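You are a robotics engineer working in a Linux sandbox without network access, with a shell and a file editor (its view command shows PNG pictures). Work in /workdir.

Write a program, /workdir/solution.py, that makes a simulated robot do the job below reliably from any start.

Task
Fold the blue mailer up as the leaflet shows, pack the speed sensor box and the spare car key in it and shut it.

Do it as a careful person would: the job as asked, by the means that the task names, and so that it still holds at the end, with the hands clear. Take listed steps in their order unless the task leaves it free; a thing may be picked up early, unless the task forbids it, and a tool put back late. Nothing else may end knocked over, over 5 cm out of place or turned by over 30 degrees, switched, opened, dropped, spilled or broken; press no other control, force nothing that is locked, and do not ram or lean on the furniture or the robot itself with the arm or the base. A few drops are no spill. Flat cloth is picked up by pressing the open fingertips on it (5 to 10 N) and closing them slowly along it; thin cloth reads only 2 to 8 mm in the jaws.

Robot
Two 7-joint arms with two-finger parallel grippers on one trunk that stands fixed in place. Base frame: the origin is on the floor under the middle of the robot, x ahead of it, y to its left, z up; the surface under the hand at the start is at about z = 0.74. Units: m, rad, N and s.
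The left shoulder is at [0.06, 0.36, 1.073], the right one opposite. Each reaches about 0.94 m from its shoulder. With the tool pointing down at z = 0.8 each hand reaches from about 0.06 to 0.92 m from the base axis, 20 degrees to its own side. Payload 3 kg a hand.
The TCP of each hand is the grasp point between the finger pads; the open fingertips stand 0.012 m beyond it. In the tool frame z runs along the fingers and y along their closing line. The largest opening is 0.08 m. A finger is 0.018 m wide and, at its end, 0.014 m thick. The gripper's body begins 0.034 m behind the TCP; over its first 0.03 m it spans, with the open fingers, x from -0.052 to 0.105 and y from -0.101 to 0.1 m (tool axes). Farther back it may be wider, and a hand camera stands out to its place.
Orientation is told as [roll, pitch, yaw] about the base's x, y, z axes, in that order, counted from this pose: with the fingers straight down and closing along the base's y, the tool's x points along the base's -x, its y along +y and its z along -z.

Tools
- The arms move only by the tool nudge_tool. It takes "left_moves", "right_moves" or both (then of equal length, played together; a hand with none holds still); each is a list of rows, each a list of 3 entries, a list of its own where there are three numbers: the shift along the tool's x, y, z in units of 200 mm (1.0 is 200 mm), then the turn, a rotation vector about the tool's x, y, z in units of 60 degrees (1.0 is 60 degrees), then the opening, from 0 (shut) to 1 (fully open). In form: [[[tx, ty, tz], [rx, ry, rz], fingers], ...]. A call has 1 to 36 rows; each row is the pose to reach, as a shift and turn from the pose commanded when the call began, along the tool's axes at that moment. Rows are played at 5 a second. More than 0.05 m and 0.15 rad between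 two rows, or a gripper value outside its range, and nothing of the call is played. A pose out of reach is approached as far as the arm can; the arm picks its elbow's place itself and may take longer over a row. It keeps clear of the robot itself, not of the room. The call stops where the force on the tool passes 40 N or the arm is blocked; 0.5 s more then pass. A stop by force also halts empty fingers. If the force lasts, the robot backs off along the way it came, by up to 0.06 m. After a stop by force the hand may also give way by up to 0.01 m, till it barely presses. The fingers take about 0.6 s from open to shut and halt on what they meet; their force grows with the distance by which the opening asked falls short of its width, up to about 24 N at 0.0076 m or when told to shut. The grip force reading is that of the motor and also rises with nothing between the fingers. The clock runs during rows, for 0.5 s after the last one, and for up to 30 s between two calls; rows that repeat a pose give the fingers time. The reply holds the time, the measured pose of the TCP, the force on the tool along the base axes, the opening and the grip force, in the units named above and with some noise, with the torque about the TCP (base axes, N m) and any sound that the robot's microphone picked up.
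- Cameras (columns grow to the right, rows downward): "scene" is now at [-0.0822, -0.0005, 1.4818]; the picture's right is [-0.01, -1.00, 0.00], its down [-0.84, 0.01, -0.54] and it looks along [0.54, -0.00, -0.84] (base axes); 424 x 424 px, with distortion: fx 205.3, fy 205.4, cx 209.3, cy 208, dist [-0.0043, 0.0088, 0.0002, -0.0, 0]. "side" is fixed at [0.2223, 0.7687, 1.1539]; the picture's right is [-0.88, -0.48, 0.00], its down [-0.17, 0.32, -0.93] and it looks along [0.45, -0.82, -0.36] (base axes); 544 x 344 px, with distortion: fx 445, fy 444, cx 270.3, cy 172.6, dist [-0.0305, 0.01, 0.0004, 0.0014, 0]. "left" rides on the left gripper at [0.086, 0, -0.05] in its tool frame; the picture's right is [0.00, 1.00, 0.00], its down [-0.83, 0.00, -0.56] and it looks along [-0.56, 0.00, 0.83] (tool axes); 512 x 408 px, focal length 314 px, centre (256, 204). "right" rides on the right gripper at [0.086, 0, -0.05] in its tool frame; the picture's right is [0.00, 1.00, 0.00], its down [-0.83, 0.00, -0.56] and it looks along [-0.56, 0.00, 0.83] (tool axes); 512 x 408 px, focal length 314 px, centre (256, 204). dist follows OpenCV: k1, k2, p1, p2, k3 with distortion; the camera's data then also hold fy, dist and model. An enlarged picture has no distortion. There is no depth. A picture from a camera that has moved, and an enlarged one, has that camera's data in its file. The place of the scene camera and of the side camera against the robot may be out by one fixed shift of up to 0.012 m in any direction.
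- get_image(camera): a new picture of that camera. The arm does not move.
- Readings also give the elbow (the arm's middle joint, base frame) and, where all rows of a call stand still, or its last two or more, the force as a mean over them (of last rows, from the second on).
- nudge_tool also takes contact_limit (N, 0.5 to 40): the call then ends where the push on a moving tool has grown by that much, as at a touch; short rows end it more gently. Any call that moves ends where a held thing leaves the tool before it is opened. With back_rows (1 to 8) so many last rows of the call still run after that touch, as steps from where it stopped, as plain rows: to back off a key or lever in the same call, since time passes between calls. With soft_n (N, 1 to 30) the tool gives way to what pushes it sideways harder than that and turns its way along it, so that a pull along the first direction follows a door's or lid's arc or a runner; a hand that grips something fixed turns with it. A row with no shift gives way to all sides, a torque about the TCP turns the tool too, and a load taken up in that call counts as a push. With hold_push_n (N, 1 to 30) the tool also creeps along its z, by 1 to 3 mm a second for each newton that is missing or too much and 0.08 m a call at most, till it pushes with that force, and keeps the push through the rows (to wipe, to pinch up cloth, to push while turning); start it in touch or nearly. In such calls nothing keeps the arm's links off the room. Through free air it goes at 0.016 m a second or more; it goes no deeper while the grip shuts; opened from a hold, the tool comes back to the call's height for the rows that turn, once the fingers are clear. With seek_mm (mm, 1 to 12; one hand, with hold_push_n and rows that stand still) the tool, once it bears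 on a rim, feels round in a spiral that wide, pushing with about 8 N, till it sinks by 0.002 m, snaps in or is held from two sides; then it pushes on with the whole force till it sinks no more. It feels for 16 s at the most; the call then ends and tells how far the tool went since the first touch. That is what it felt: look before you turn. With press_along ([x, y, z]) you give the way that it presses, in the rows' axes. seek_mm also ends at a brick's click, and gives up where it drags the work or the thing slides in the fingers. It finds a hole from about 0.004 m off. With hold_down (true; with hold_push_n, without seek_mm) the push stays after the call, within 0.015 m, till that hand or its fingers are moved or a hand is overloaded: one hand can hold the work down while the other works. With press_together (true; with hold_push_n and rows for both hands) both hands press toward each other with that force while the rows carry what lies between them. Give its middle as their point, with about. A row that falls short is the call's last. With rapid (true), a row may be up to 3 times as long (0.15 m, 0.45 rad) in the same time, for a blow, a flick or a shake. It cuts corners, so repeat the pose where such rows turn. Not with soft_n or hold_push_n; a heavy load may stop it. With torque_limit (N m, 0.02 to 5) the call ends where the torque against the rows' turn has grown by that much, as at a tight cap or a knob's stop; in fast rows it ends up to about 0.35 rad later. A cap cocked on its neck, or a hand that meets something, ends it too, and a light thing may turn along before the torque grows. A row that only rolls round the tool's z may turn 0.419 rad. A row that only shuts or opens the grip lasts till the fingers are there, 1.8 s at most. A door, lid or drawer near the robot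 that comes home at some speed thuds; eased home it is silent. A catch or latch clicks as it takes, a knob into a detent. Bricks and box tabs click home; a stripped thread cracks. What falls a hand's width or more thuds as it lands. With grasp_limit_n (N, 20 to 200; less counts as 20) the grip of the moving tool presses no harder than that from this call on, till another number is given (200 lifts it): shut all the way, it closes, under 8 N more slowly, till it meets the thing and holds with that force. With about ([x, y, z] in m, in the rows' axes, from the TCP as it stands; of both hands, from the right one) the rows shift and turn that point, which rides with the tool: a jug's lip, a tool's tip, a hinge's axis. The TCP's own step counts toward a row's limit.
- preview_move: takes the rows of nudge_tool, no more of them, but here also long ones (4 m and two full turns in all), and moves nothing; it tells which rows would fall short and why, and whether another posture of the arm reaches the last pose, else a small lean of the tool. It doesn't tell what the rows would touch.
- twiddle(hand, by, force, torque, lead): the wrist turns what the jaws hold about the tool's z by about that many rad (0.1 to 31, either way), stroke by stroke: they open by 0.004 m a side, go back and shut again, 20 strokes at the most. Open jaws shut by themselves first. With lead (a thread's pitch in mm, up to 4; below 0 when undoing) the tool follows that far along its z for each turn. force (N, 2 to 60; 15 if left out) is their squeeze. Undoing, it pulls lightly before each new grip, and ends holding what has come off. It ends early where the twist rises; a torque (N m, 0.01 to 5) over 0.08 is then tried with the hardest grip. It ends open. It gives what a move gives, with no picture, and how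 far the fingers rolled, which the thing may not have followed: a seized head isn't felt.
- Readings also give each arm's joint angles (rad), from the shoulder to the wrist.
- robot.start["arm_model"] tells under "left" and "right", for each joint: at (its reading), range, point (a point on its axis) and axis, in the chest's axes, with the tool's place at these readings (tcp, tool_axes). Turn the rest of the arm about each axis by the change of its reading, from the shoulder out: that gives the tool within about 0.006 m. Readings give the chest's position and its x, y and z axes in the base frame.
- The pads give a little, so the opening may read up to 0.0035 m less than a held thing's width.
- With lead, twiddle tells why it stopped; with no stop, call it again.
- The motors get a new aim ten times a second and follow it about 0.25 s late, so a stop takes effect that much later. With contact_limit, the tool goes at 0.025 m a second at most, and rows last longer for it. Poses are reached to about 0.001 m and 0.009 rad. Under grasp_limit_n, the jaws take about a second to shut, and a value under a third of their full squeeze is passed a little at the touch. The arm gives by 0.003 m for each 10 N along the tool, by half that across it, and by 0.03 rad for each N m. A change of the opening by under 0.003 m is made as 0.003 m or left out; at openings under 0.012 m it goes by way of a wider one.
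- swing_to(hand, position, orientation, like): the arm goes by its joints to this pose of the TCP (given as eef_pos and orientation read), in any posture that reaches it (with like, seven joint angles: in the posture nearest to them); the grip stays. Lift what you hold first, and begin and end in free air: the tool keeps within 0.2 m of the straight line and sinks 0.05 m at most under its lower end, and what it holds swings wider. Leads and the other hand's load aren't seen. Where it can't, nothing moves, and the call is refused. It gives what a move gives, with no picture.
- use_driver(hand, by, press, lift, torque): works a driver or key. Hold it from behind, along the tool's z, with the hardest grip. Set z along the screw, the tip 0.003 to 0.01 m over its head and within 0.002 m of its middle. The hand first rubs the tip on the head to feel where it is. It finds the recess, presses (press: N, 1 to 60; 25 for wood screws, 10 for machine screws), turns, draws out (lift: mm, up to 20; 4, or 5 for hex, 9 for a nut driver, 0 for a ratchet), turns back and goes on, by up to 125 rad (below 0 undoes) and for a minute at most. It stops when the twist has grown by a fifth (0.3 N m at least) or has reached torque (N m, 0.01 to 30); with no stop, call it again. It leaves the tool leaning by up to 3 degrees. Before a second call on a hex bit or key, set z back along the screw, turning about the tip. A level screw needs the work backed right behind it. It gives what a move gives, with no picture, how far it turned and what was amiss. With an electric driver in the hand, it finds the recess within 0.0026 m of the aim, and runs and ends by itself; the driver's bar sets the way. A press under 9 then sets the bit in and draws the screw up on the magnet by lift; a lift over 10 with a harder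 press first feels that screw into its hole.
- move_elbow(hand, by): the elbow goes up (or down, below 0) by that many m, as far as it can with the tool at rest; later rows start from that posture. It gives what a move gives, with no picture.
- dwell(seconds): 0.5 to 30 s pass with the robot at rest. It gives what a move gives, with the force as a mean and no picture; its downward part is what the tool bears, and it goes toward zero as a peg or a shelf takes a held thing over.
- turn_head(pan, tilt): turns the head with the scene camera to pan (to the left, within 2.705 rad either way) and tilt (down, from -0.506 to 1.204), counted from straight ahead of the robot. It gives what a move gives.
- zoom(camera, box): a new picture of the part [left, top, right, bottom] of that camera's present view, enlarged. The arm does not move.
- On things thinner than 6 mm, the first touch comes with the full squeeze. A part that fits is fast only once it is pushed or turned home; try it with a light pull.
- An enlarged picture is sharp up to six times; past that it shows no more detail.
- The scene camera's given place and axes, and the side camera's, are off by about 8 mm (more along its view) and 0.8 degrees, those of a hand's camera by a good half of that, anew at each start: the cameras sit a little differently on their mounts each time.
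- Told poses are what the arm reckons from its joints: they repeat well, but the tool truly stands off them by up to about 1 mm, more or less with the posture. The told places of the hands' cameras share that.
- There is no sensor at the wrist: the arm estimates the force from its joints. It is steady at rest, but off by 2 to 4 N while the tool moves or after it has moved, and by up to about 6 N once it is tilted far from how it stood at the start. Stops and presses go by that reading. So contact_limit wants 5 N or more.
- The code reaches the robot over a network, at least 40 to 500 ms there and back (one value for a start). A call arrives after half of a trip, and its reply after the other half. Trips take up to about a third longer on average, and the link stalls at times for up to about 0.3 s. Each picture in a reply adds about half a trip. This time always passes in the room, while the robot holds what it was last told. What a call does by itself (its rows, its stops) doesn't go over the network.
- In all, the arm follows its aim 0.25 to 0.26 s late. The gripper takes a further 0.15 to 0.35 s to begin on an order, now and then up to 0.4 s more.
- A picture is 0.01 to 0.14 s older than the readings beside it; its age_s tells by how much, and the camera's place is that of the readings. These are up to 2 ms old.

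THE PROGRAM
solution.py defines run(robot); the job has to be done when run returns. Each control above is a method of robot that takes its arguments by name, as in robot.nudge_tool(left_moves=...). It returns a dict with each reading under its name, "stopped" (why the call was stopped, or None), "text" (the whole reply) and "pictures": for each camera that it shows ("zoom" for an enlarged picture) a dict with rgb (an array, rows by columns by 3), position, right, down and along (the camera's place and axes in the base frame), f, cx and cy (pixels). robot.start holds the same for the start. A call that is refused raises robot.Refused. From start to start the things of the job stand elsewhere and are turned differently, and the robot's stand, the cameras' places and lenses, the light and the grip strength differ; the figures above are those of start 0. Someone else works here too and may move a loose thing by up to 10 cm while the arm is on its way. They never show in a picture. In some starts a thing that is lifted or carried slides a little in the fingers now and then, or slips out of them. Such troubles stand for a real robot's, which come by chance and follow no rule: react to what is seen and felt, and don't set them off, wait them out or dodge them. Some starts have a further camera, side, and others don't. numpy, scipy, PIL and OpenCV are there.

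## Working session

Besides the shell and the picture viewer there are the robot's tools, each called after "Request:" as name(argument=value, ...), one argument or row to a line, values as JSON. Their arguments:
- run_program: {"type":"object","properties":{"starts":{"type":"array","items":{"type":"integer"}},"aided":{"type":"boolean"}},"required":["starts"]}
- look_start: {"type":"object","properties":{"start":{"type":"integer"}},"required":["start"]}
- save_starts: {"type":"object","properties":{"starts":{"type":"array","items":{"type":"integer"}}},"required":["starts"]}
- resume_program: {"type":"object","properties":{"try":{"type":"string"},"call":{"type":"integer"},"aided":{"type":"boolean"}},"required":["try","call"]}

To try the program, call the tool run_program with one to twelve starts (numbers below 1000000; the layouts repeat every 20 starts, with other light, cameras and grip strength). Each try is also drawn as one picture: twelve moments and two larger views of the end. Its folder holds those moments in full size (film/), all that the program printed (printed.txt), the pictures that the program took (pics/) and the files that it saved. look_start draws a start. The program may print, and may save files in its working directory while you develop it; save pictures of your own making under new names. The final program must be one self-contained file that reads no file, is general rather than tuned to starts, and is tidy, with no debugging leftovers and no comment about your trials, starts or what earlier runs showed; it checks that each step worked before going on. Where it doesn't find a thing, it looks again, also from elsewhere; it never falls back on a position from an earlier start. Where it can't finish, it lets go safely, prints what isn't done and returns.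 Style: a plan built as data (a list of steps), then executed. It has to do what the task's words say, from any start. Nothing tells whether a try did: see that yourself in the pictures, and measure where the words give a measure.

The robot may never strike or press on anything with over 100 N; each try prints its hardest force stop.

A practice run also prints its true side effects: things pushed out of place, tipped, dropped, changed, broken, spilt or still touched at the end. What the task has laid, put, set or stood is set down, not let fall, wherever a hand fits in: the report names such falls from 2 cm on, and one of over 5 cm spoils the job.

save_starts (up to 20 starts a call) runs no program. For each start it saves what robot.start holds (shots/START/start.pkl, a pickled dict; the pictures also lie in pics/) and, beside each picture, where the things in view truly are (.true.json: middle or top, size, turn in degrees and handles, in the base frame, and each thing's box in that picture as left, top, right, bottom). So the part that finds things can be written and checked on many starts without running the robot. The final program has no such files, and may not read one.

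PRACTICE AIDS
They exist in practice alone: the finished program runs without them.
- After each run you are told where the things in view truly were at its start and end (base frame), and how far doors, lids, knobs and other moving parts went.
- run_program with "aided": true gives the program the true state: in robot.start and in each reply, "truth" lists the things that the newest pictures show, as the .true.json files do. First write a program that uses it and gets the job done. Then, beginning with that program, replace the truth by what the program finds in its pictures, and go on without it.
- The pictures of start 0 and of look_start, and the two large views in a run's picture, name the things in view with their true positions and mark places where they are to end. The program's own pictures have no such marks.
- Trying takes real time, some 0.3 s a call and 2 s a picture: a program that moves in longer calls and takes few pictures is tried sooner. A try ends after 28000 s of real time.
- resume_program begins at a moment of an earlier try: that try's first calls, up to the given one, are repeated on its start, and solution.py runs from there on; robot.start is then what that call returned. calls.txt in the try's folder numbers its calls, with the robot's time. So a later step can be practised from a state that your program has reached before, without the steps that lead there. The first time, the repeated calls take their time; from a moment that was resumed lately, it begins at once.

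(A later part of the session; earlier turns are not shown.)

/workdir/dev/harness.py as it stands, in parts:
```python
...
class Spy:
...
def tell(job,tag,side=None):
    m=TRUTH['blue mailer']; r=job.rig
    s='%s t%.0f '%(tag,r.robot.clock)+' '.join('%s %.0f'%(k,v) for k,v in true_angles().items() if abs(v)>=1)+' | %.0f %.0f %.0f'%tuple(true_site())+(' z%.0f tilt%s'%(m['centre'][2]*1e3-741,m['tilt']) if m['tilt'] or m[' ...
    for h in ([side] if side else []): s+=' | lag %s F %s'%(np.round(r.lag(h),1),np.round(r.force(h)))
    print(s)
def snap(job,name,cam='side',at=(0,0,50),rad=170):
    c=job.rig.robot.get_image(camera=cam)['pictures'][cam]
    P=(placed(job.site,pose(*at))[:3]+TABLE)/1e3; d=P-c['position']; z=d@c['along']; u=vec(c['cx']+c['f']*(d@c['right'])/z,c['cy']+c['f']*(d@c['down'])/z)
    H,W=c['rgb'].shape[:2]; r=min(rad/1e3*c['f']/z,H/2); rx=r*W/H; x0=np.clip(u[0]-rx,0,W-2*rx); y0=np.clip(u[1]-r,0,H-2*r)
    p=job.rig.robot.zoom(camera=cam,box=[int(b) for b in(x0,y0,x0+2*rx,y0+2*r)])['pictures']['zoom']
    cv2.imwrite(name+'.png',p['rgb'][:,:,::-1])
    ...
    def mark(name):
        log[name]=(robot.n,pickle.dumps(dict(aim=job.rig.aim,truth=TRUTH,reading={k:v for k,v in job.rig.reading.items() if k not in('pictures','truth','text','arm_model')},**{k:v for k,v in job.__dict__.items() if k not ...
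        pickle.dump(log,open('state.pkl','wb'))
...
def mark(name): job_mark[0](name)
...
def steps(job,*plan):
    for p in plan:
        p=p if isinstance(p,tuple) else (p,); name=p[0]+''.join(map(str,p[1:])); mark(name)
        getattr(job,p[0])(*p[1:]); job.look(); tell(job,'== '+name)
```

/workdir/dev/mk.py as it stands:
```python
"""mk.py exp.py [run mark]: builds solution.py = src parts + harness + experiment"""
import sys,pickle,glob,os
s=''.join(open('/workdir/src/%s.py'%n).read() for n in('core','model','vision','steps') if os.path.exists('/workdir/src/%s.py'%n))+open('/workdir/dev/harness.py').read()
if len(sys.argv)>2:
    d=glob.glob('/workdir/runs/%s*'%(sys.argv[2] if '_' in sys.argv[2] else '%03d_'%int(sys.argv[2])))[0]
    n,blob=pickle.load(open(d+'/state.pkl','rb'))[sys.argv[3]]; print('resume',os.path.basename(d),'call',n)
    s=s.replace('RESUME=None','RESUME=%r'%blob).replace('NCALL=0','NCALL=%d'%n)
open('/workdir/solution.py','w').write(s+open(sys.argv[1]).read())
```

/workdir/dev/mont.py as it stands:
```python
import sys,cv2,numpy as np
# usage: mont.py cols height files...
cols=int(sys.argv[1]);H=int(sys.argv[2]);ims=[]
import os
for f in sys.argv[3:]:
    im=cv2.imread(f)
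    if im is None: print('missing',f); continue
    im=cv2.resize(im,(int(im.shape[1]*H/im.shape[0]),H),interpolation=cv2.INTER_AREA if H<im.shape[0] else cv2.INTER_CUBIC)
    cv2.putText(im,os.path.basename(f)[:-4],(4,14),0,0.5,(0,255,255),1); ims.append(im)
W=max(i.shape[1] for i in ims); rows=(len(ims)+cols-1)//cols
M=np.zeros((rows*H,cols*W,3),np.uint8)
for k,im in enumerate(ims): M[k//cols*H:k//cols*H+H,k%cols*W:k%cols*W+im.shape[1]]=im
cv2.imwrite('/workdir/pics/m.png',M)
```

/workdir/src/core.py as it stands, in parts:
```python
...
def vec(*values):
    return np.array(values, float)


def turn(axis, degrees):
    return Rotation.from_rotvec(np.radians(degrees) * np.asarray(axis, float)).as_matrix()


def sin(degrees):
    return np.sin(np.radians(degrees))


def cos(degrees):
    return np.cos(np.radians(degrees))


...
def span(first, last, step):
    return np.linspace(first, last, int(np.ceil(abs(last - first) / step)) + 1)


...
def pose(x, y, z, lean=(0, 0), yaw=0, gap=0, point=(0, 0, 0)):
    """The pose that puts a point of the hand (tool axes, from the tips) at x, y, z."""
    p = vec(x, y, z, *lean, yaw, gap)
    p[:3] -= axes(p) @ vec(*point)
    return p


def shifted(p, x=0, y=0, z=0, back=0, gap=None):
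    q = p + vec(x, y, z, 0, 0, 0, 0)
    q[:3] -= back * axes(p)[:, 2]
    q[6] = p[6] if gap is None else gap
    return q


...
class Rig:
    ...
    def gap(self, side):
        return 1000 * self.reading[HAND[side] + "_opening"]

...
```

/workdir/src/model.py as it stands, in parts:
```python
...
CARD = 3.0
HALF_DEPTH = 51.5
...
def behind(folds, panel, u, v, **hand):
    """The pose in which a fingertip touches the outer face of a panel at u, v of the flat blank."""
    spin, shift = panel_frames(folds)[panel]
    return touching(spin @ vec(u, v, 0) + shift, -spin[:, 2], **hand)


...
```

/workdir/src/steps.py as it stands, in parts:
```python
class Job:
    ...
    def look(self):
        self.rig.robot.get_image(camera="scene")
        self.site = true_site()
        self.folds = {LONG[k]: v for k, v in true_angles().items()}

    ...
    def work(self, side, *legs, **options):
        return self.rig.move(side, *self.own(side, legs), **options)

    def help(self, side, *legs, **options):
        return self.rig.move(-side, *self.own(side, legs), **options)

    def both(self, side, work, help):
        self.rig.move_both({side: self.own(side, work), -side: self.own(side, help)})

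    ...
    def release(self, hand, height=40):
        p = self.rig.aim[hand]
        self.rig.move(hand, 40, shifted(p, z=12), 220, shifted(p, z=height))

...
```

```bash
cd /workdir; cat dev/geo.py; cat dev/x1.py; ls pics | head -50; ls runs/027_start17; cat shots/17/pics/000_scene.true.json | head -c 5000
```

```text
"""Kinematic clearance model, mm, box frame (z=0 on the table)."""
import numpy as np, cv2
from scipy.spatial import ConvexHull
from scipy.spatial.transform import Rotation as Rot
def A(*a): return np.array(a,float)
def rot(axis,deg):
    axis=np.asarray(axis,float); return Rot.from_rotvec(axis/np.linalg.norm(axis)*np.radians(deg)).as_matrix()
X,Y,Z=np.eye(3); R0=np.diag([-1.,1.,-1.])
def rect(u0,u1,v0,v1): return [(u0,v0),(u1,v0),(u1,v1),(u0,v1)]
P={'base':(None,None,None,rect(-51.5,51.5,-88.2,88.2)),
 'front':('base',(-51.5,0),Y,rect(-113,-51.5,-84.7,84.7)),
 'back':('base',(51.5,0),-Y,rect(51.5,112,-84.7,84.7)),
 'lid':('back',(112,0),-Y,rect(112,212,-77,77)),
 'flap':('lid',(212,0),-Y,[(212,-73),(252,-73),(262,-69),(266,-59),(266,59),(262,69),(252,73),(212,73)])}
for s,n in((1,'L'),(-1,'R')):
    m=lambda pts,k=1:[(k*u,s*v) for u,v in pts]
    ear=[(54,84.7),(110.5,84.7),(110.5,107),(94.5,131),(54,131)]
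    P['fear'+n]=('front',(0,s*84.7),s*X,m(ear,-1)); P['bear'+n]=('back',(0,s*84.7),s*X,m(ear))
    P['wing'+n]=('lid',(0,s*77),s*X,m([(114,77),(120,95),(135,113),(158,128),(188,128),(207,77)]))
    P['outer'+n]=('base',(0,s*88.2),s*X,m(rect(-52,52,88.2,149.5)))
    P['top'+n]=('outer'+n,(0,s*149.5),s*X,m(rect(-48,48,149.5,156)))
    P['inner'+n]=('top'+n,(0,s*156),s*X,m(rect(-47,47,156,215.5)))
def frames(a):
    F={'base':(np.eye(3),np.zeros(3))}
    for n,(par,pt,ax,_) in P.items():
        if par is None: continue
        Rp,tp=F[par]; R=rot(ax,a.get(n,0)); o=A(*pt,1.5); F[n]=(Rp@R,tp+Rp@(o-R@o))
    return F
def on(a,n,u,v,z=1.5):
    R,t=frames(a)[n]; return R@A(u,v,z)+t
def box(x0,x1,y0,y1,z0,z1): return np.array([(x,y,z) for x in(x0,x1) for y in(y0,y1) for z in(z0,z1)],float)
def cyl(r,z0,z1): return np.array([(r*np.cos(t),r*np.sin(t),z) for t in np.arange(12)*np.pi/6 for z in(z0,z1)])
FIN=np.array([(sx*x,y,z) for sx in(1,-1) for x,y,z in[(6,0,12.5),(6,14,12.5),(9,0,9.5),(9,14,9.5),(9,0,-5),(9,14,-5)]],float)
FIN2=np.array([(sx*x,y,z) for sx in(1,-1) for x,y,z in[(9,6,-5),(9,14.5,-5),(10.5,26,-23),(10.5,26,-36),(10.5,10,-36)]],float)
H={'tip+':FIN,'tip-':FIN*A(1,-1,1),'fin+':FIN2,'fin-':FIN2*A(1,-1,1),
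 'palm':np.vstack([box(-14,14,-96,96,-34,-34),box(-19,19,-102,102,-42,-42),box(-31,31,-102,102,-100,-100)]),
 'block':box(-52,-25,-17,17,-40,-78),
 'cam':box(-13,13,-13,13,-13,13)@rot(Y,-34).T+A(90,0,-57),
 'stalk':np.vstack([box(28,32,-4,4,-88,-96),box(80,84,-4,4,-60,-68)]),
 'cable':box(-14,14,-104,-40,-95,-126),
 'l7':cyl(44,-100,-160),'btn':box(-32,32,30,88,-107,-145),'l6':cyl(48,-160,-262)}
V={n:np.array([(u,v,z) for u,v in p[3] for z in(0,3)],float) for n,p in P.items()}
for h in'ab':
    for n,v in H.items(): V[h+':'+n]=v
V['table']=box(0,600,-600,600,-40,0)
def uniq(d):
    d=d/np.linalg.norm(d,axis=1)[:,None]; out=[]
    for x in d:
        if all(abs(x@y)<0.9999 for y in out): out.append(x)
    return np.array(out)
def feats(v):
    h=ConvexHull(v); E=[]
    for i,f in enumerate(h.simplices):
        for k,j in enumerate(h.neighbors[i]):
            if h.equations[i,:3]@h.equations[j,:3]<0.9999: e=np.delete(f,k); E.append(v[e[0]]-v[e[1]])
    return uniq(h.equations[:,:3]),uniq(np.array(E)),v.mean(0),np.linalg.norm(v-v.mean(0),axis=1).max()
FE={n:feats(v) for n,v in V.items()}
def sat(n,m,T,lim):
    (Ra,ta),(Rb,tb)=T[n],T[m]; fa,ea,ca,ra=FE[n]; fb,eb,cb,rb=FE[m]
    if np.linalg.norm(Ra@ca+ta-Rb@cb-tb)>ra+rb+lim: return lim
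    va=V[n]@Ra.T+ta; vb=V[m]@Rb.T+tb
    def sep(ax): pa=va@ax.T; pb=vb@ax.T; return np.maximum(pa.min(0)-pb.max(0),pb.min(0)-pa.max(0)).max()
    d=sep(np.vstack([fa@Ra.T,fb@Rb.T]))
    if d>lim: return lim
    ax=np.cross((ea@Ra.T)[:,None],(eb@Rb.T)[None]).reshape(-1,3); l=np.linalg.norm(ax,axis=1)
    return max(d,sep(ax[l>1e-4]/l[l>1e-4,None]))
def place(a,hands,edge=-50):
    """hands: {'a':(tcp,R,opening_mm)}"""
    T=dict(frames(a)); T['table']=(np.eye(3),A(edge,0,0))
    for h,(p,R,w) in hands.items():
        for n in H: T[h+':'+n]=(R,p+(R@A(0,w/2*(1 if n[-1]=='+' else -1),0) if n[-1] in'+-' else 0))
    return T
def gaps(a,hands,lim=8,edge=-50):
    T=place(a,hands,edge)
    out={}
    for n in T:
        if ':' not in n: continue
        for m in T:
            if ':' in m and m[0]<=n[0]: continue
            d=sat(n,m,T,lim)
            if d<lim-1e-6: out[n,m]=d
    return out
def sweep(seq,lim=8,tag=''):
    """seq of (label,angles,hands): worst gap for each pair"""
    W={}
    for l,a,h in seq:
        for k,d in gaps(a,h,lim).items():
            if k not in W or d<W[k][0]: W[k]=(d,l)
    print(tag,'; '.join('%s/%s %.0f@%s'%(k[0],k[1],d,l) for k,(d,l) in sorted(W.items(),key=lambda x:x[1][0]) if not(k[0][:4] in('b:ti','b:fi') and k[1][:3] in('tab','bas','inn','out','top'))))
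HULL={n:ConvexHull(v) for n,v in V.items()}
def draw(a,hands,az=-150,el=30,c=(30,0,60),scale=0.9,size=(420,340),label=''):
    T=place(a,hands); e=rot(Z,az)@rot(Y,-el)@X; r=np.cross(Z,e); r/=np.linalg.norm(r); d=np.cross(r,e)
    Wd,Hh=size; img=np.full((Hh,Wd,3),235,np.uint8); zb=np.full((Hh,Wd),-1e9); yy,xx=np.mgrid[:Hh,:Wd]; idb=np.zeros((Hh,Wd),int); k=0
    for n,(R,t) in T.items():
        col=A(120,170,205) if n=='table' else A(200,120,50) if ':' not in n else A(60,60,60) if n[2:5] in('tip','cam','blo','sta') else A(215,245,215) if n[0]=='a' else A(215,215,250)
        v=V[n]@R.T+t-A(*c); q=np.c_[v@r*scale+Wd/2,v@d*scale+Hh/2,v@e]; k+=1
        for f,eq in zip(HULL[n].simplices,HULL[n].equations):
            nn=R@eq[:3]
            if nn@e<1e-3: continue
            m=np.zeros((Hh,Wd),np.uint8); cv2.fillConvexPoly(m,np.round(q[f,:2]*16).astype(np.int32),1,shift=4); m=m>0
            z=q[f[0],2]-((xx[m]-q[f[0],0])*(nn@r)+(yy[m]-q[f[0],1])*(nn@d))/scale/(nn@e); z=np.minimum(z,q[f,2].max())
            ok=z>zb[m]; I=(yy[m][ok],xx[m][ok]); zb[I]=z[ok]; idb[I]=k; img[I]=col*(0.62+0.38*abs(nn@A(0.3,0.5,0.81)))
    img[:-1][idb[1:]!=idb[:-1]]=0; img[:,:-1][idb[:,1:]!=idb[:,:-1]]=0
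    cv2.putText(img,label,(4,14),0,0.45,(0,0,200),1); return img
def sheet(ims,cols=3,name='/workdir/pics/g.png'):
    ims=list(ims)
    while len(ims)%cols: ims.append(ims[0]*0)
    cv2.imwrite(name,np.vstack([np.hstack(ims[i:i+cols]) for i in range(0,len(ims),cols)]))
def tool(az,lean,spin=0):
    """hand stands on side az (0: far, 90: left, 180: near), leans that way; spin 0: camera on the upper side"""
    return rot(Z,az)@rot(Y,lean)@rot(Z,spin)@R0
def tcp(R,w,where,local):
    """TCP such that the tool point local (x, y from a finger's pad with sign, z) is at where"""
    x,y,z=local; return A(*where)-R@A(x,y+np.sign(y)*w/2,z)
def foot(lean): return 3+ (6*sin(abs(lean))+3*(1-cos(lean)))
def test(job):
    rig=job.rig; job.look(); edge=405; job.edge=edge
    rig.move_both({1:[pose(480,330,200,lean=(0,30),yaw=60)],-1:[job.at(1,0,0,120,yaw=90,gap=70)]})
    goal=vec(edge+50,0,0)
    for i in range(3):
        d=goal-job.site
        if abs(d[0])<4 and abs(d[2])<2: break
        p=job.at(1,30,0,3,yaw=90,gap=70)
        job.press(-1,p,12)
        rig.move(-1,50,placed(job.site+d*1.08,pose(30,0,-1,yaw=90,gap=70))); tell(job,'drag',-1)
        job.release(-1,30); job.look(); tell(job,'at')
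    mark('placed')
    s=1; at=lambda *a,**k: job.at(s,*a,**k)
    ue=edge-job.site[0]
    rig.move_both({-1:[at(-103,-40,40,lean=(-10,0)),60,at(-103,-40,10,lean=(-10,0))],1:[at(172,190,60,lean=(0,55),yaw=90),at(172,160,18,lean=(0,55),yaw=90)]})
    rig.move(-1,15,at(-103,-40,3-(ue+103)*0.23-1.5,lean=(-10,0))); tell(job,'seesaw',-1); snap(job,'a')
    rig.move(1,80,at(172,112,18,lean=(0,55),yaw=90),at(172,108,32,lean=(0,65),yaw=90))
    rig.move(-1,30,at(-103,-40,10,lean=(-10,0)),220,at(-103,-40,50,lean=(-10,0))); tell(job,'rest',1)
    job.press(-1,at(10,0,foot(18),lean=(-18,0),gap=80),18,at(-10,0,70,lean=(-18,0),gap=80)); tell(job,'held',-1); snap(job,'b')
    def probe(a,r=120):
        return at(51.5+r*cos(a)+17*sin(a),100,1.5+r*sin(a)-17*cos(a),lean=(0,70),yaw=90)
    for a0,a1 in((25,45),(45,70)):
        rig.move(1,80,*[probe(a) for a in span(a0,a1,8)]); tell(job,'back%d'%a1,1)
    snap(job,'c')
    rig.move(1,80,*[probe(a) for a in span(70,25,8)],shifted(probe(25),y=60),220,shifted(probe(25),y=100,z=100)); tell(job,'off',1)
    mark('back1')
    job.release(-1,70); job.look()
    front=lambda a,r=48: at(-51.5-r*cos(a)-3*sin(a),40,1.5+r*sin(a)-3*cos(a),lean=(-35,0),point=(-8,0,-1))
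    rig.move_both({-1:[at(-15,-10,70,lean=(15,0),yaw=180,gap=80)],1:[at(-150,200,120,lean=(-35,0))]})
    job.press(-1,at(-15,-10,foot(15),lean=(15,0),yaw=180,gap=80),18); tell(job,'held',-1)
    rig.move(1,at(-150,40,50,lean=(-35,0)),100,shifted(front(-12),x=-35),front(-12))
    for a0,a1 in((-12,40),(40,85),(85,20)):
        rig.move(1,50,*[front(a) for a in span(a0,a1,8)]); tell(job,'front%d'%a1,1)
    mark('front1')
    job.release(-1,100)
    hold=at(0,-180,foot(15),lean=(0,-15),yaw=90,gap=70)
    job.press(-1,hold,20,shifted(hold,z=100)); tell(job,'held',-1); job.look()
    for a0,a1 in((20,90),(90,138)):
        rig.move(1,50,*[front(a) for a in span(a0,a1,8)]); tell(job,'front%d'%a1,1)
    rig.wait(5); tell(job,'dwell'); snap(job,'d')
    rig.move(1,80,*[front(a) for a in span(138,60,10)],220,shifted(front(60),x=-20,z=60),at(-60,220,130,lean=(0,40),yaw=50),shifted(probe(25),y=80,z=20),shifted(probe(25),y=60),100,probe(25)); tell(job,'in',1)
    mark('front2')
    for a0,a1 in((25,70),(70,110),(110,136)):
        rig.move(1,100,*[probe(a) for a in span(a0,a1,8)]); tell(job,'back%d'%a1,1)
    rig.wait(5); tell(job,'dwell'); snap(job,'e')
    rig.move(1,120,*[probe(a) for a in span(136,70,8)],shifted(probe(70),y=70)); tell(job,'off',1); snap(job,'f')
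g.png
m.png
o.png
a.png
calls.txt
film
film.png
pics
printed.txt
solution.py
state.pkl
{"time_s": 0.0, "things": [{"name": "blue mailer", "centre": [0.588, 0.063, 0.741], "size": [0.176, 0.103, 0.003], "yaw": -89.0, "tilt": 0, "foot_top_z": [0.74, 0.743], "box": [190, 201, 231, 221]}, {"name": "speed sensor box", "centre": [0.503, 0.408, 0.75], "size": [0.1, 0.04, 0.02], "yaw": 7.0, "tilt": 0, "foot_top_z": [0.74, 0.76], "box": [123, 208, 139, 229]}, {"name": "blue mailer inside", "top": [0.592, 0.063, 0.743], "size": [0.132, 0.076], "yaw": -89.0}, {"name": "spare car key", "centre": [0.597, -0.227, 0.748], "size": [0.068, 0.036, 0.016], "yaw": -106.0, "tilt": 0, "foot_top_z": [0.74, 0.756], "box": [268, 208, 284, 219]}, {"name": "blue mailer right inner wall", "centre": [0.59, -0.123, 0.741], "handles": [[0.59, -0.146, 0.741]], "moves": "turns", "axis": [-1.0, -0.01, 0.0], "pivot": [0.589, -0.093, 0.741], "now": -0.0, "shut_open": [90.0, 0.0], "box": [245, 206, 259, 223]}, {"name": "blue mailer right wall top", "centre": [0.589, -0.09, 0.741], "moves": "turns", "axis": [-1.0, -0.01, 0.0], "pivot": [0.589, -0.087, 0.741], "now": -0.0, "shut_open": [90.0, 0.0], "box": [244, 206, 246, 222]}, {"name": "blue mailer right outer wall", "centre": [0.589, -0.056, 0.741], "moves": "turns", "axis": [-1.0, -0.01, 0.0], "pivot": [0.589, -0.026, 0.741], "now": -0.0, "shut_open": [90.0, 0.0], "box": [231, 204, 245, 223]}, {"name": "blue mailer right front ear", "centre": [0.508, -0.046, 0.741], "handles": [[0.512, -0.063, 0.741]], "moves": "turns", "axis": [-1.0, -0.01, 0.0], "pivot": [0.506, -0.023, 0.741], "now": -0.0, "shut_open": [90.0, 0.0], "box": [229, 222, 240, 233]}, {"name": "blue mailer right back ear", "centre": [0.669, -0.044, 0.741], "handles": [[0.666, -0.061, 0.741]],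 "moves": "turns", "axis": [-1.0, -0.01, 0.0], "pivot": [0.671, -0.021, 0.741], "now": 0.0, "shut_open": [90.0, 0.0], "box": [230, 195, 240, 204]}, {"name": "blue mailer left inner wall", "centre": [0.585, 0.248, 0.741], "handles": [[0.585, 0.271, 0.741]], "moves": "turns", "axis": [1.0, 0.01, 0.0], "pivot": [0.586, 0.219, 0.741], "now": -0.0, "shut_open": [90.0, 0.0], "box": [163, 201, 180, 217]}, {"name": "blue mailer front wall", "centre": [0.506, 0.062, 0.741], "moves": "turns", "axis": [-0.01, 1.0, 0.0], "pivot": [0.536, 0.062, 0.741], "now": 0.0, "shut_open": [90.0, 0.0], "box": [190, 219, 230, 233]}, {"name": "blue mailer left wall top", "centre": [0.586, 0.215, 0.741], "moves": "turns", "axis": [1.0, 0.01, 0.0], "pivot": [0.586, 0.212, 0.741], "now": -0.0, "shut_open": [90.0, 0.0], "box": [176, 201, 181, 217]}, {"name": "blue mailer right lid wing", "centre": [0.751, -0.035, 0.741], "handles": [[0.761, -0.056, 0.741]], "moves": "turns", "axis": [-1.0, -0.01, 0.0], "pivot": [0.749, -0.013, 0.741], "now": 0.0, "shut_open": [90.0, 0.0], "box": [229, 183, 240, 195]}, {"name": "blue mailer back wall", "centre": [0.67, 0.064, 0.741], "moves": "turns", "axis": [0.01, -1.0, 0.0], "pivot": [0.639, 0.063, 0.741], "now": -0.0, "shut_open": [90.0, 0.0], "box": [195, 192, 231, 204]}, {"name": "blue mailer left outer wall", "centre": [0.586, 0.182, 0.741], "moves": "turns", "axis": [1.0, 0.01, 0.0], "pivot": [0.587, 0.151, 0.741], "now": -0.0, "shut_open": [90.0, 0.0], "box": [176, 201, 194, 219]}, {"name": "blue mailer left front ear", "centre": [0.506, 0.169, 0.741], "handles": [[0.509, 0.186, 0.741]], "moves": "turns", "axis": [1.0, 0.01, 0.0], "pivot": [0.504, 0.147, 0.741], "now": -0.0, "shut_open": [90.0, 0.0], "box": [179, 218, 191, 229]}]}
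```

View /workdir/start0/pics/000_scene.png

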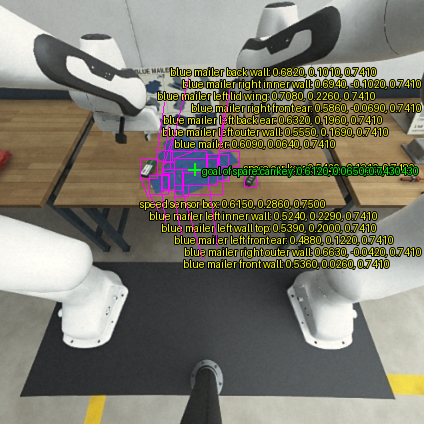

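```bash
cd /workdir; cat runs/027_start17/printed.txt; ls runs/002_start17 runs/002_start17/pics runs/003_start17; cat dev/lib0.py | head -120
```

```text
back t93 front 77 back 135 lid 9 flap 2 | 457 -1 -2 | lag [ 0.   0.5 -0.6] F [ 1. -1. -1.]
back held t99 front 77 back 135 lid 9 flap 2 | 457 -1 -2 | lag [ 0.3  0.3 -0.4] F [ 1. -1. -1.]
== fold_back t103 front 77 back 76 lid 1 flap 2 | 457 -1 -2
front ear t109 front 77 back 75 lid 1 flap 2 fearL 137 | 467 -9 -4 | lag [ 1.  -0.4  0.1] F [-1.  1. -1.]
back ear t122 front 71 back 75 lid 1 flap 2 fearL 76 bearL 120 | 464 -7 -4 | lag [ 1.2  0.1 -0.3] F [-0.  2.  2.]
== fold_ears1 t129 front 71 back 75 lid 1 flap 2 fearL 76 bearL 68 | 465 -7 -4
marks {'fold_back': 31, 'fold_ears1': 39, 'end': 48}
runs/002_start17:
a_zoom.png
b_zoom.png
c_left.png
calls.txt
d_left.png
e_left.png
film
film.png
pics
printed.txt
solution.py

runs/002_start17/pics:
000_left.json
000_left.png
000_right.json
000_right.png
000_scene.json
000_scene.png
000_side.json
000_side.png
001_zoom.json
001_zoom.png
002_zoom.json
002_zoom.png
004_left.json
004_left.png
007_left.json
007_left.png
009_left.json
009_left.png

runs/003_start17:
calls.txt
film
film.png
pics
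printed.txt
solution.py
import numpy as np, pickle, cv2
from scipy.spatial.transform import Rotation as Rot
R0=np.diag([-1.,1.,-1.])
def A(*a): return np.array(a,float)
def rot(axis,deg):
    axis=np.asarray(axis,float)
    return Rot.from_rotvec(axis/np.linalg.norm(axis)*np.radians(deg)).as_matrix()
X,Y,Z=np.eye(3)
def rpy2R(o): return Rot.from_euler('xyz',o).as_matrix()@R0
def R2rpy(R): return Rot.from_matrix(R@R0.T).as_euler('xyz')
def rv(R): return Rot.from_matrix(R).as_rotvec()
RESUME=None
class Halt(Exception): pass
class Bot:
    def __init__(s,robot):
        s.r=robot; s.last=robot.start; s.n=0
        s.cmd={h:s.meas(h) for h in('left','right')}
        s.grip={h:min(1,max(0,s.last[h+'_opening']/0.08)) for h in('left','right')}
        s.T={}; s.mem={}; s.log={}
        if RESUME: s.cmd,s.grip,s.mem=pickle.loads(RESUME)
        s.note(s.last)
    def keep(s):
        s.log[s.last['clock']]=pickle.dumps((s.cmd,s.grip,s.mem))
    def note(s,r):
        if 'clock' in r:
            if r is not s.last and getattr(s,'frozen',None)!=s.last['clock']: s.keep()
            s.last=r
        t=r.get('truth')
        if t:
            for x in (t['things'] if isinstance(t,dict) else t): s.T[x['name'].replace('blue mailer ','')]=x
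    def meas(s,h): return A(*s.last[h+'_eef_pos']),rpy2R(s.last[h+'_orientation'])
    def force(s,h): return A(*s.last.get(h+'_mean force',s.last[h+'_contact_force']))
    def swing(s,h,p,R,**k):
        s.note(s.r.swing_to(hand=h,position=list(map(float,p)),orientation=list(map(float,R2rpy(R))),**k))
        s.cmd[h]=(A(*p),R) if not s.last['stopped'] else s.meas(h)
    def rows(s,paths,**k):
        n=max(len(v) for v in paths.values())
        for i in range(0,n,36):
            args={}; s.keep(); s.frozen=s.last['clock']
            for h,P in paths.items():
                P=(list(P)+[P[-1]]*n)[:n][i:i+36]
                p0,Q=s.cmd[h]
                args[h+'_moves']=[[list(map(float,Q.T@(p-p0)/0.2)),list(map(float,rv(Q.T@R)/np.radians(60))),float(g)] for p,R,g in P]
                s.cmd[h]=(P[-1][0],P[-1][1]); s.grip[h]=P[-1][2]
            s.note(s.r.nudge_tool(**args,**k))
            if s.last['stopped']:
                for h in paths: s.cmd[h]=s.meas(h)
                if 'passed its limit' in s.last['stopped'] or 'contact_limit' not in k:
                    print('   stopped:',s.last['stopped'][:110]); raise Halt()
                return False
        return True
    def line(s,h,wps,step=0.03,turn=0.12):
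        p0,Q=s.cmd[h]; g0=s.grip[h]; out=[]
        for w in wps:
            p,R,g=(list(w)+[None,None])[:3] if isinstance(w,tuple) else (w,None,None)
            p=p0 if p is None else A(*p); R=Q if R is None else R; g=g0 if g is None else g
            v=rv(Q.T@R); n=max(1,int(np.ceil(max(np.linalg.norm(p-p0)/step,np.linalg.norm(v)/turn))))
            out+=[(p0+(p-p0)*i/n,Q@Rot.from_rotvec(v*i/n).as_matrix(),g0+(g-g0)*i/n) for i in range(1,n+1)]
            p0,Q,g0=p,R,g
        return out
    def go(s,h,*wps,step=0.03,turn=0.12,**k): return s.rows({h:s.line(h,wps,step,turn)},**k)
    def pic(s,cam,name=None,box=None):
        r=s.r.zoom(camera=cam,box=[int(b) for b in box]) if box is not None else s.r.get_image(camera=cam)
        s.note(r); p=list(r['pictures'].values())[0]
        if name:
            cv2.imwrite(name+'.png',p['rgb'][:,:,::-1]); pickle.dump(p,open(name+'.pkl','wb'))
        return p
    def st(s,h,tag=''):
        p,R=s.meas(h); print(tag,h,'t',s.last['clock'],'p',p,'err mm',np.round((p-s.cmd[h][0])*1e3,1),'rerr',np.round(rv(R@s.cmd[h][1].T),3),'F',s.force(h),'op',s.last[h+'_opening'])
    def angles(s,tag=''):
        print(tag,{k:v['now'] for k,v in s.T.items() if 'now' in v and abs(v['now'])>0.5}, s.T['blue mailer']['centre'],s.T['blue mailer']['yaw'],s.T['blue mailer']['tilt'])
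def project(c,P):
    d=np.asarray(P)-c['position']; z=d@c['along']; x=d@c['right']/z; y=d@c['down']/z
    if 'dist' in c and c['dist'] is not None:
        k1,k2,p1,p2,k3=c['dist']; r=x*x+y*y; f=1+k1*r+k2*r*r+k3*r**3
        x,y=x*f+2*p1*x*y+p2*(r+2*x*x),y*f+p1*(r+2*y*y)+2*p2*x*y
    return np.stack([c['cx']+c['f']*x,c['cy']+c.get('fy',c['f'])*y],-1)
def zoomat(b,cam,c,P,rad,name):
    u=project(c,P); r=max(rad*c['f']/np.linalg.norm(P-c['position']),20); H,W=c['rgb'].shape[:2]
    rx=r*W/H
    x0=np.clip(u[0]-rx,0,W-2*rx); y0=np.clip(u[1]-r,0,H-2*r)
    return b.pic(cam,name,[x0,y0,x0+2*rx,y0+2*r])
def skew(a): return np.array([[0,-a[2],a[1]],[a[2],0,-a[0]],[-a[1],a[0],0]])
class Kin:
    def __init__(s,start,h):
        m=start['arm_model'][h]; C=np.array(start['chest axes']).T; o=A(*start['chest position'])
        s.q0=A(*m['at']); s.lim=np.array(m['range']); s.pt=np.array(m['point'])@C.T+o
        s.ax=np.array(m['axis'])@C.T; s.ax/=np.linalg.norm(s.ax,axis=1)[:,None]
        s.p=C@A(*m['tcp'])+o; s.R=Rot.from_matrix(C@np.array(m['tool_axes']).T).as_matrix()
        s.K=[skew(a) for a in s.ax]
    def fk(s,q):
        R=np.eye(3); t=np.zeros(3); P=[];W=[]
        for i in range(7):
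            P.append(R@s.pt[i]+t); W.append(R@s.ax[i]); d=q[i]-s.q0[i]; K=s.K[i]
            Ri=np.eye(3)+np.sin(d)*K+(1-np.cos(d))*K@K
            t=t+R@(s.pt[i]-Ri@s.pt[i]); R=R@Ri
        return R@s.p+t,R@s.R,np.array(P),np.array(W)
    def ik(s,p,R,q,it=60,margin=0.05):
        q=np.array(q,float); lo=s.lim[:,0]+margin; hi=s.lim[:,1]-margin
        for _ in range(it):
            pp,RR,P,W=s.fk(q); e=np.r_[p-pp,0.3*rv(R@RR.T)]
            if np.linalg.norm(e)<1e-4: break
            J=np.vstack([np.cross(W,pp-P).T,0.3*W.T])
            for _ in range(3):
                dq=J.T@np.linalg.solve(J@J.T+1e-4*np.eye(6),e)
                bad=((q<=lo)&(dq<0))|((q>=hi)&(dq>0))
                if not bad.any(): break
                J[:,bad]=0
            q=np.clip(q+dq*min(1,0.3/max(1e-9,abs(dq).max())),lo,hi)
        return q,np.linalg.norm(e)
def frame(b):
    m=b.T['blue mailer']; return A(m['centre'][0],m['centre'][1],0.74),rot(Z,m['yaw']+90)
def ang(b,*names): return [b.T[n]['now'] if n in b.T else None for n in names]
def short(b,h,tag,*names):
    p,R=b.meas(h); print(tag,'err',np.round((p-b.cmd[h][0])*1e3,1),'F',np.round(b.force(h),1),ang(b,*names))

def run(robot):
    b=Bot(robot)
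    try: test(b,robot)
    except Halt:
```

View /workdir/runs/027_start17/a.png

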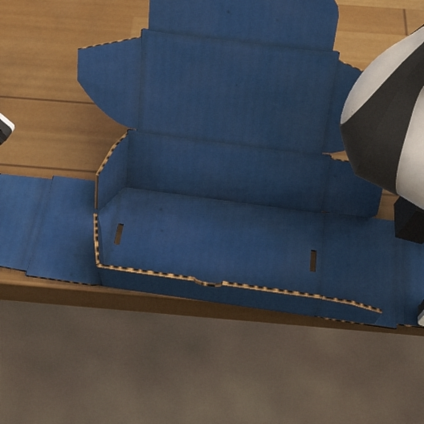

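View /workdir/runs/002_start17/d_left.png

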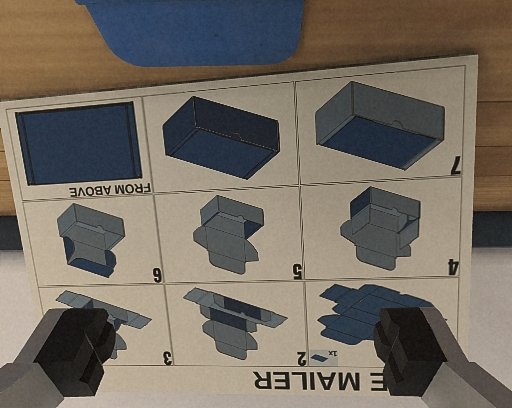

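View /workdir/runs/002_start17/a_zoom.png

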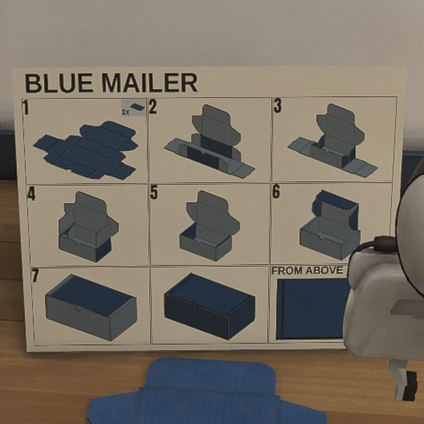

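```bash
cd /workdir; python3 - <<'E'
s=open('src/model.py').read()
s+='''

def on_front_wall(angle, gap, depth=20, v=-45, out=25):
    """The pose in which the right hand, leaning out to its side, has the front wall between its pads."""
    spin = turn(Y, angle - 90) @ turn(X, out)
    lean = spin[:2, 2] / np.hypot(*spin[:2, 2]) * np.degrees(np.arccos(spin[2, 2]))
    level = turn((lean[1], -lean[0], 0), 1) @ spin
    yaw = np.degrees(np.arctan2(level[1, 0], level[0, 0])) + 90
    r = 61.5 - depth
    return pose(-HALF_DEPTH - r * cos(angle), v, CARD / 2 + r * sin(angle), lean, yaw, gap)
'''
open('src/model.py','w').write(s)
s=open('src/steps.py').read()
s+='''
    def take_front(self, side):
        rest = self.folds["front"]
        self.help(side, shifted(on_front_wall(rest, 40), z=60), 120, on_front_wall(rest, 40), on_front_wall(rest, 0))

    def carry(self, side, site):
        lifted = shifted(on_front_wall(self.folds["front"] - 5, 0), z=15)
        self.help(side, 60, lifted)
        self.site = vec(*site)
        self.help(side, 120, lifted, 40, shifted(on_front_wall(self.folds["front"], 0), z=1))

    def stand_front(self, side):
        self.help(side, 40, shifted(on_front_wall(88, 0), z=1), 7.5, shifted(on_front_wall(90, 0), z=-3))
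        self.folds["front"] = 90

    def drop_front(self, side):
        self.help(side, 20, on_front_wall(85, 0), on_front_wall(85, 40), 220, shifted(on_front_wall(85, 40), z=70), pose(-60, -220, 190, yaw=45, gap=40))
'''
open('src/steps.py','w').write(s)
E
cat > dev/x3.py <<'E'
def test(job):
    rig=job.rig; job.look()
    job.release(-1,100)
    job.work(1,pose(0,260,200))
    job.look(); tell(job,'start')
    job.take_front(1); tell(job,'gripped',-1); print('gap',rig.gap(-1))
    job.carry(1,(570,0,0)); tell(job,'carried',-1)
    job.stand_front(1); tell(job,'stood',-1); snap(job,'a')
    steps(job,('fold_ears',1)); snap(job,'b')
    job.work(1,pose(0,260,200))
    job.drop_front(1); job.look(); tell(job,'dropped')
    mark('swap')
    job.take_front(-1); tell(job,'gripped',1); job.stand_front(-1); tell(job,'stood',1)
    steps(job,('fold_ears',-1)); snap(job,'c','scene')
E
python3 dev/mk.py dev/x3.py 27 fold_ears1
```

```text
resume 027_start17 call 39
```

Request:
resume_program(
  try="027_start17",
  call=39,
  aided=true,
)

```text
start 17: the program ran to its end; ended at 187 s after 33 calls; force stops 0; side effects: pp mailer front is still touched; picture: runs/029_start17/film.png
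truly, at the start (base frame, m): blue mailer middle [0.588, 0.063, 0.741], turned -89.0 degrees; speed sensor box middle [0.503, 0.408, 0.75], turned 7.0 degrees; blue mailer inside top [0.592, 0.063, 0.743], turned -89.0 degrees; spare car key middle [0.597, -0.227, 0.748], turned -106.0 degrees; blue mailer right inner wall middle [0.59, -0.123, 0.741], turned to -0.0 degrees (shut 90.0, open 0.0); blue mailer right wall top middle [0.589, -0.09, 0.741], turned to -0.0 degrees (shut 90.0, open 0.0); blue mailer right outer wall middle [0.589, -0.056, 0.741], turned to -0.0 degrees (shut 90.0, open 0.0); blue mailer right front ear middle [0.508, -0.046, 0.741], turned to -0.0 degrees (shut 90.0, open 0.0); blue mailer right back ear middle [0.669, -0.044, 0.741], turned to 0.0 degrees (shut 90.0, open 0.0); blue mailer left inner wall middle [0.585, 0.248, 0.741], turned to -0.0 degrees (shut 90.0, open 0.0); blue mailer front wall middle [0.506, 0.062, 0.741], turned to 0.0 degrees (shut 90.0, open 0.0); blue mailer left wall top middle [0.586, 0.215, 0.741], turned to -0.0 degrees (shut 90.0, open 0.0); blue mailer right lid wing middle [0.751, -0.035, 0.741], turned to 0.0 degrees (shut 90.0, open 0.0); blue mailer back wall middle [0.67, 0.064, 0.741], turned to -0.0 degrees (shut 90.0, open 0.0); blue mailer left outer wall middle [0.586, 0.182, 0.741], turned to -0.0 degrees (shut 90.0, open 0.0); blue mailer left front ear middle [0.506, 0.169, 0.741], turned to -0.0 degrees (shut 90.0, open 0.0)
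truly, at the end (base frame, m): blue mailer middle [0.571, 0.003, 0.741], turned -90.0 degrees; speed sensor box middle [0.503, 0.408, 0.75], turned 7.0 degrees; blue mailer inside top [0.575, 0.003, 0.743], turned -90.0 degrees; spare car key middle [0.624, -0.235, 0.748], turned -132.0 degrees; blue mailer left front ear middle [0.54, 0.094, 0.771], turned to 73.1 degrees (shut 90.0, open 0.0); blue mailer front wall middle [0.519, 0.003, 0.772], turned to 89.6 degrees (shut 90.0, open 0.0); blue mailer right inner wall middle [0.571, -0.183, 0.742], turned to 0.2 degrees (shut 90.0, open 0.0); blue mailer right wall top middle [0.571, -0.15, 0.742], turned to -0.3 degrees (shut 90.0, open 0.0); blue mailer left back ear middle [0.609, 0.094, 0.775], turned to 74.2 degrees (shut 90.0, open 0.0); blue mailer left outer wall middle [0.57, 0.122, 0.742], turned to 0.5 degrees (shut 90.0, open 0.0); blue mailer right outer wall middle [0.571, -0.116, 0.742], turned to 0.2 degrees (shut 90.0, open 0.0); blue mailer right front ear middle [0.541, -0.088, 0.771], turned to 74.6 degrees (shut 90.0, open 0.0); blue mailer back wall middle [0.63, 0.003, 0.771], turned to 74.5 degrees (shut 90.0, open 0.0); blue mailer right back ear middle [0.609, -0.088, 0.775], turned to 74.7 degrees (shut 90.0, open 0.0); blue mailer left wall top middle [0.57, 0.156, 0.742], turned to 0.0 degrees (shut 90.0, open 0.0); blue mailer right lid wing middle [0.652, -0.096, 0.849], turned to 0.0 degrees (shut 90.0, open 0.0)
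truly, parts that move: blue mailer right inner wall turns from 90 (shut) to 0 (open) degrees: -0 at the start, -0 to 0.3 on the way, 0.2 at the end; blue mailer right wall top turns from 90 (shut) to 0 (open) degrees: -0 at the start, -0.3 to -0 on the way, -0.3 at the end; blue mailer right outer wall turns from 90 (shut) to 0 (open) degrees: -0 at the start, -0 to 0.7 on the way, 0.2 at the end; blue mailer right front ear turns from 90 (shut) to 0 (open) degrees: -0 at the start, -0 to 131.3 on the way, 74.6 at the end; blue mailer right back ear turns from 90 (shut) to 0 (open) degrees: 0 at the start, -0.7 to 132.5 on the way, 74.7 at the end; blue mailer left inner wall turns from 90 (shut) to 0 (open) degrees: -0 at the start, -0 to -0 on the way, -0 at the end; blue mailer front wall turns from 90 (shut) to 0 (open) degrees: 0 at the start, 0 to 89.9 on the way, 89.6 at the end; blue mailer left wall top turns from 90 (shut) to 0 (open) degrees: -0 at the start, -0 to 0.1 on the way, 0 at the end
start t107 front 77 back 76 lid 1 flap 2 | 457 -1 -2
gripped t111 front 77 back 75 lid 1 flap 2 | 456 -1 -2 | lag [-0.8 -0.3 -0. ] F [-1. -1. -1.]
gap 2.8
carried t115 front 76 back 73 lid 1 flap 2 | 569 0 0 z1 tilt1 | lag [-0.7 -0.4 -0.1] F [-1. -2. -2.]
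stood t116 front 90 back 72 flap 2 | 570 1 0 | lag [-0.5  0.4  2.6] F [-2. -1.  5.]
front ear t123 front 90 back 72 flap 2 fearL 129 | 571 0 0 | lag [ 0.6  0.1 -0.2] F [-1.  0.  1.]
back ear t136 front 90 back 80 flap 2 fearL 73 bearL 134 | 571 0 0 | lag [ 0.5 -0.1 -0.4] F [-4.  1.  0.]
== fold_ears1 t143 front 90 back 73 flap 2 fearL 73 bearL 74 | 570 0 0
dropped t152 front 90 back 73 flap 2 fearL 73 bearL 74 | 569 1 0
gripped t158 front 90 back 70 flap 2 fearL 73 bearL 74 | 570 3 0 | lag [ 0.8 -0.2 -0.3] F [-1. -1.  2.]
stood t159 front 90 back 70 flap 2 fearL 73 bearL 74 | 570 3 0 | lag [ 0.6 -0.2  2.7] F [-1.  1.  7.]
front ear t166 front 89 back 70 flap 2 fearL 73 bearL 74 fearR 131 | 571 3 1 | lag [-0.5 -0.1  0.1] F [-0. -4. -0.]
back ear t179 front 90 back 81 flap 2 fearL 73 bearL 74 fearR 75 bearR 132 | 571 3 0 | lag [-1.4 -0.   0. ] F [ 2. -4. -4.]
== fold_ears-1 t186 front 90 back 74 flap 2 fearL 73 bearL 74 fearR 75 bearR 75 | 571 3 0
marks {'fold_ears1': 49, 'swap': 61, 'fold_ears-1': 63, 'end': 72}
```

```bash
cd /workdir; python3 dev/mont.py 3 380 runs/029_start17/{a,b,c}.png
```

```text
(no output)
```

View /workdir/pics/m.png

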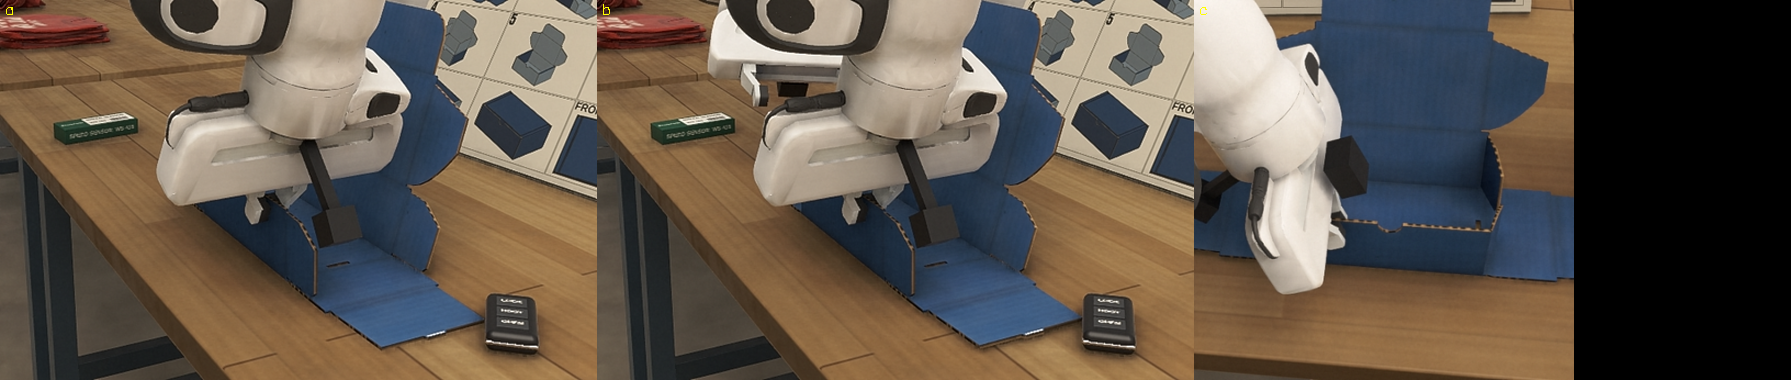

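```bash
cd /workdir; cat >> src/steps.py <<'E'

    def raise_side(self, side):
        def under(angle):
            return behind({"left outer": angle}, "left inner", -4, 200, lean=(0, 50), gap=80, finger=1)
        low = pose(-4, 200, 25, lean=(0, 50), gap=80, point=(0, 40, 0))
        self.both(side, [shifted(low, y=45, z=50), shifted(low, y=40)], [40, on_front_wall(90, 0), shifted(on_front_wall(76, 0), z=25), shifted(on_front_wall(74, 0), z=46)])
        tell(self, 'lifted', -side)
        self.work(side, 100, low)
        self.help(side, 60, shifted(on_front_wall(78, 0), z=8))
        self.stand_front(side)
        tell(self, 'set', -side)
        self.work(side, 100, *map(under, span(16, 90, 8)))
        tell(self, 'side up', side)
        self.work(side, 150, *map(under, span(90, 36, 12)), shifted(under(36), y=40))
E
cat > dev/x4.py <<'E'
def chain(t): return {'left outer':min(t,91),'left top':np.clip(t-91,0,90),'left inner':np.clip(t-181,0,89)}
def roll(t):
    lean=np.interp(t,(181,250),(22,0)); k=dict(lean=(0,lean),finger=-1)
    p=behind(chain(max(t,181)),'left inner',-4,196,gap=0,**k)
    gap=(92-p[1])/cos(lean)
    return behind(chain(t),'left inner',-4,196,gap=gap,**k)
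def test(job):
    rig=job.rig; job.look(); s=-1
    job.work(s,pose(20,260,130,lean=(0,40),gap=80))
    steps(job,('raise_side',s)); snap(job,'a')
    mark('roll')
    job.work(s,shifted(roll(30),y=20,z=20),100,roll(30))
    for a,b in((30,91),(91,130),(130,180),(180,210),(210,235),(235,250)):
        job.work(s,60,*map(roll,span(a,b,10))); tell(job,'roll%d'%b,s)
        if b in(130,210,250): snap(job,'r%d'%b)
    mark('pinch')
E
python3 dev/mk.py dev/x4.py 29 end
```

```text
resume 029_start17 call 72
```

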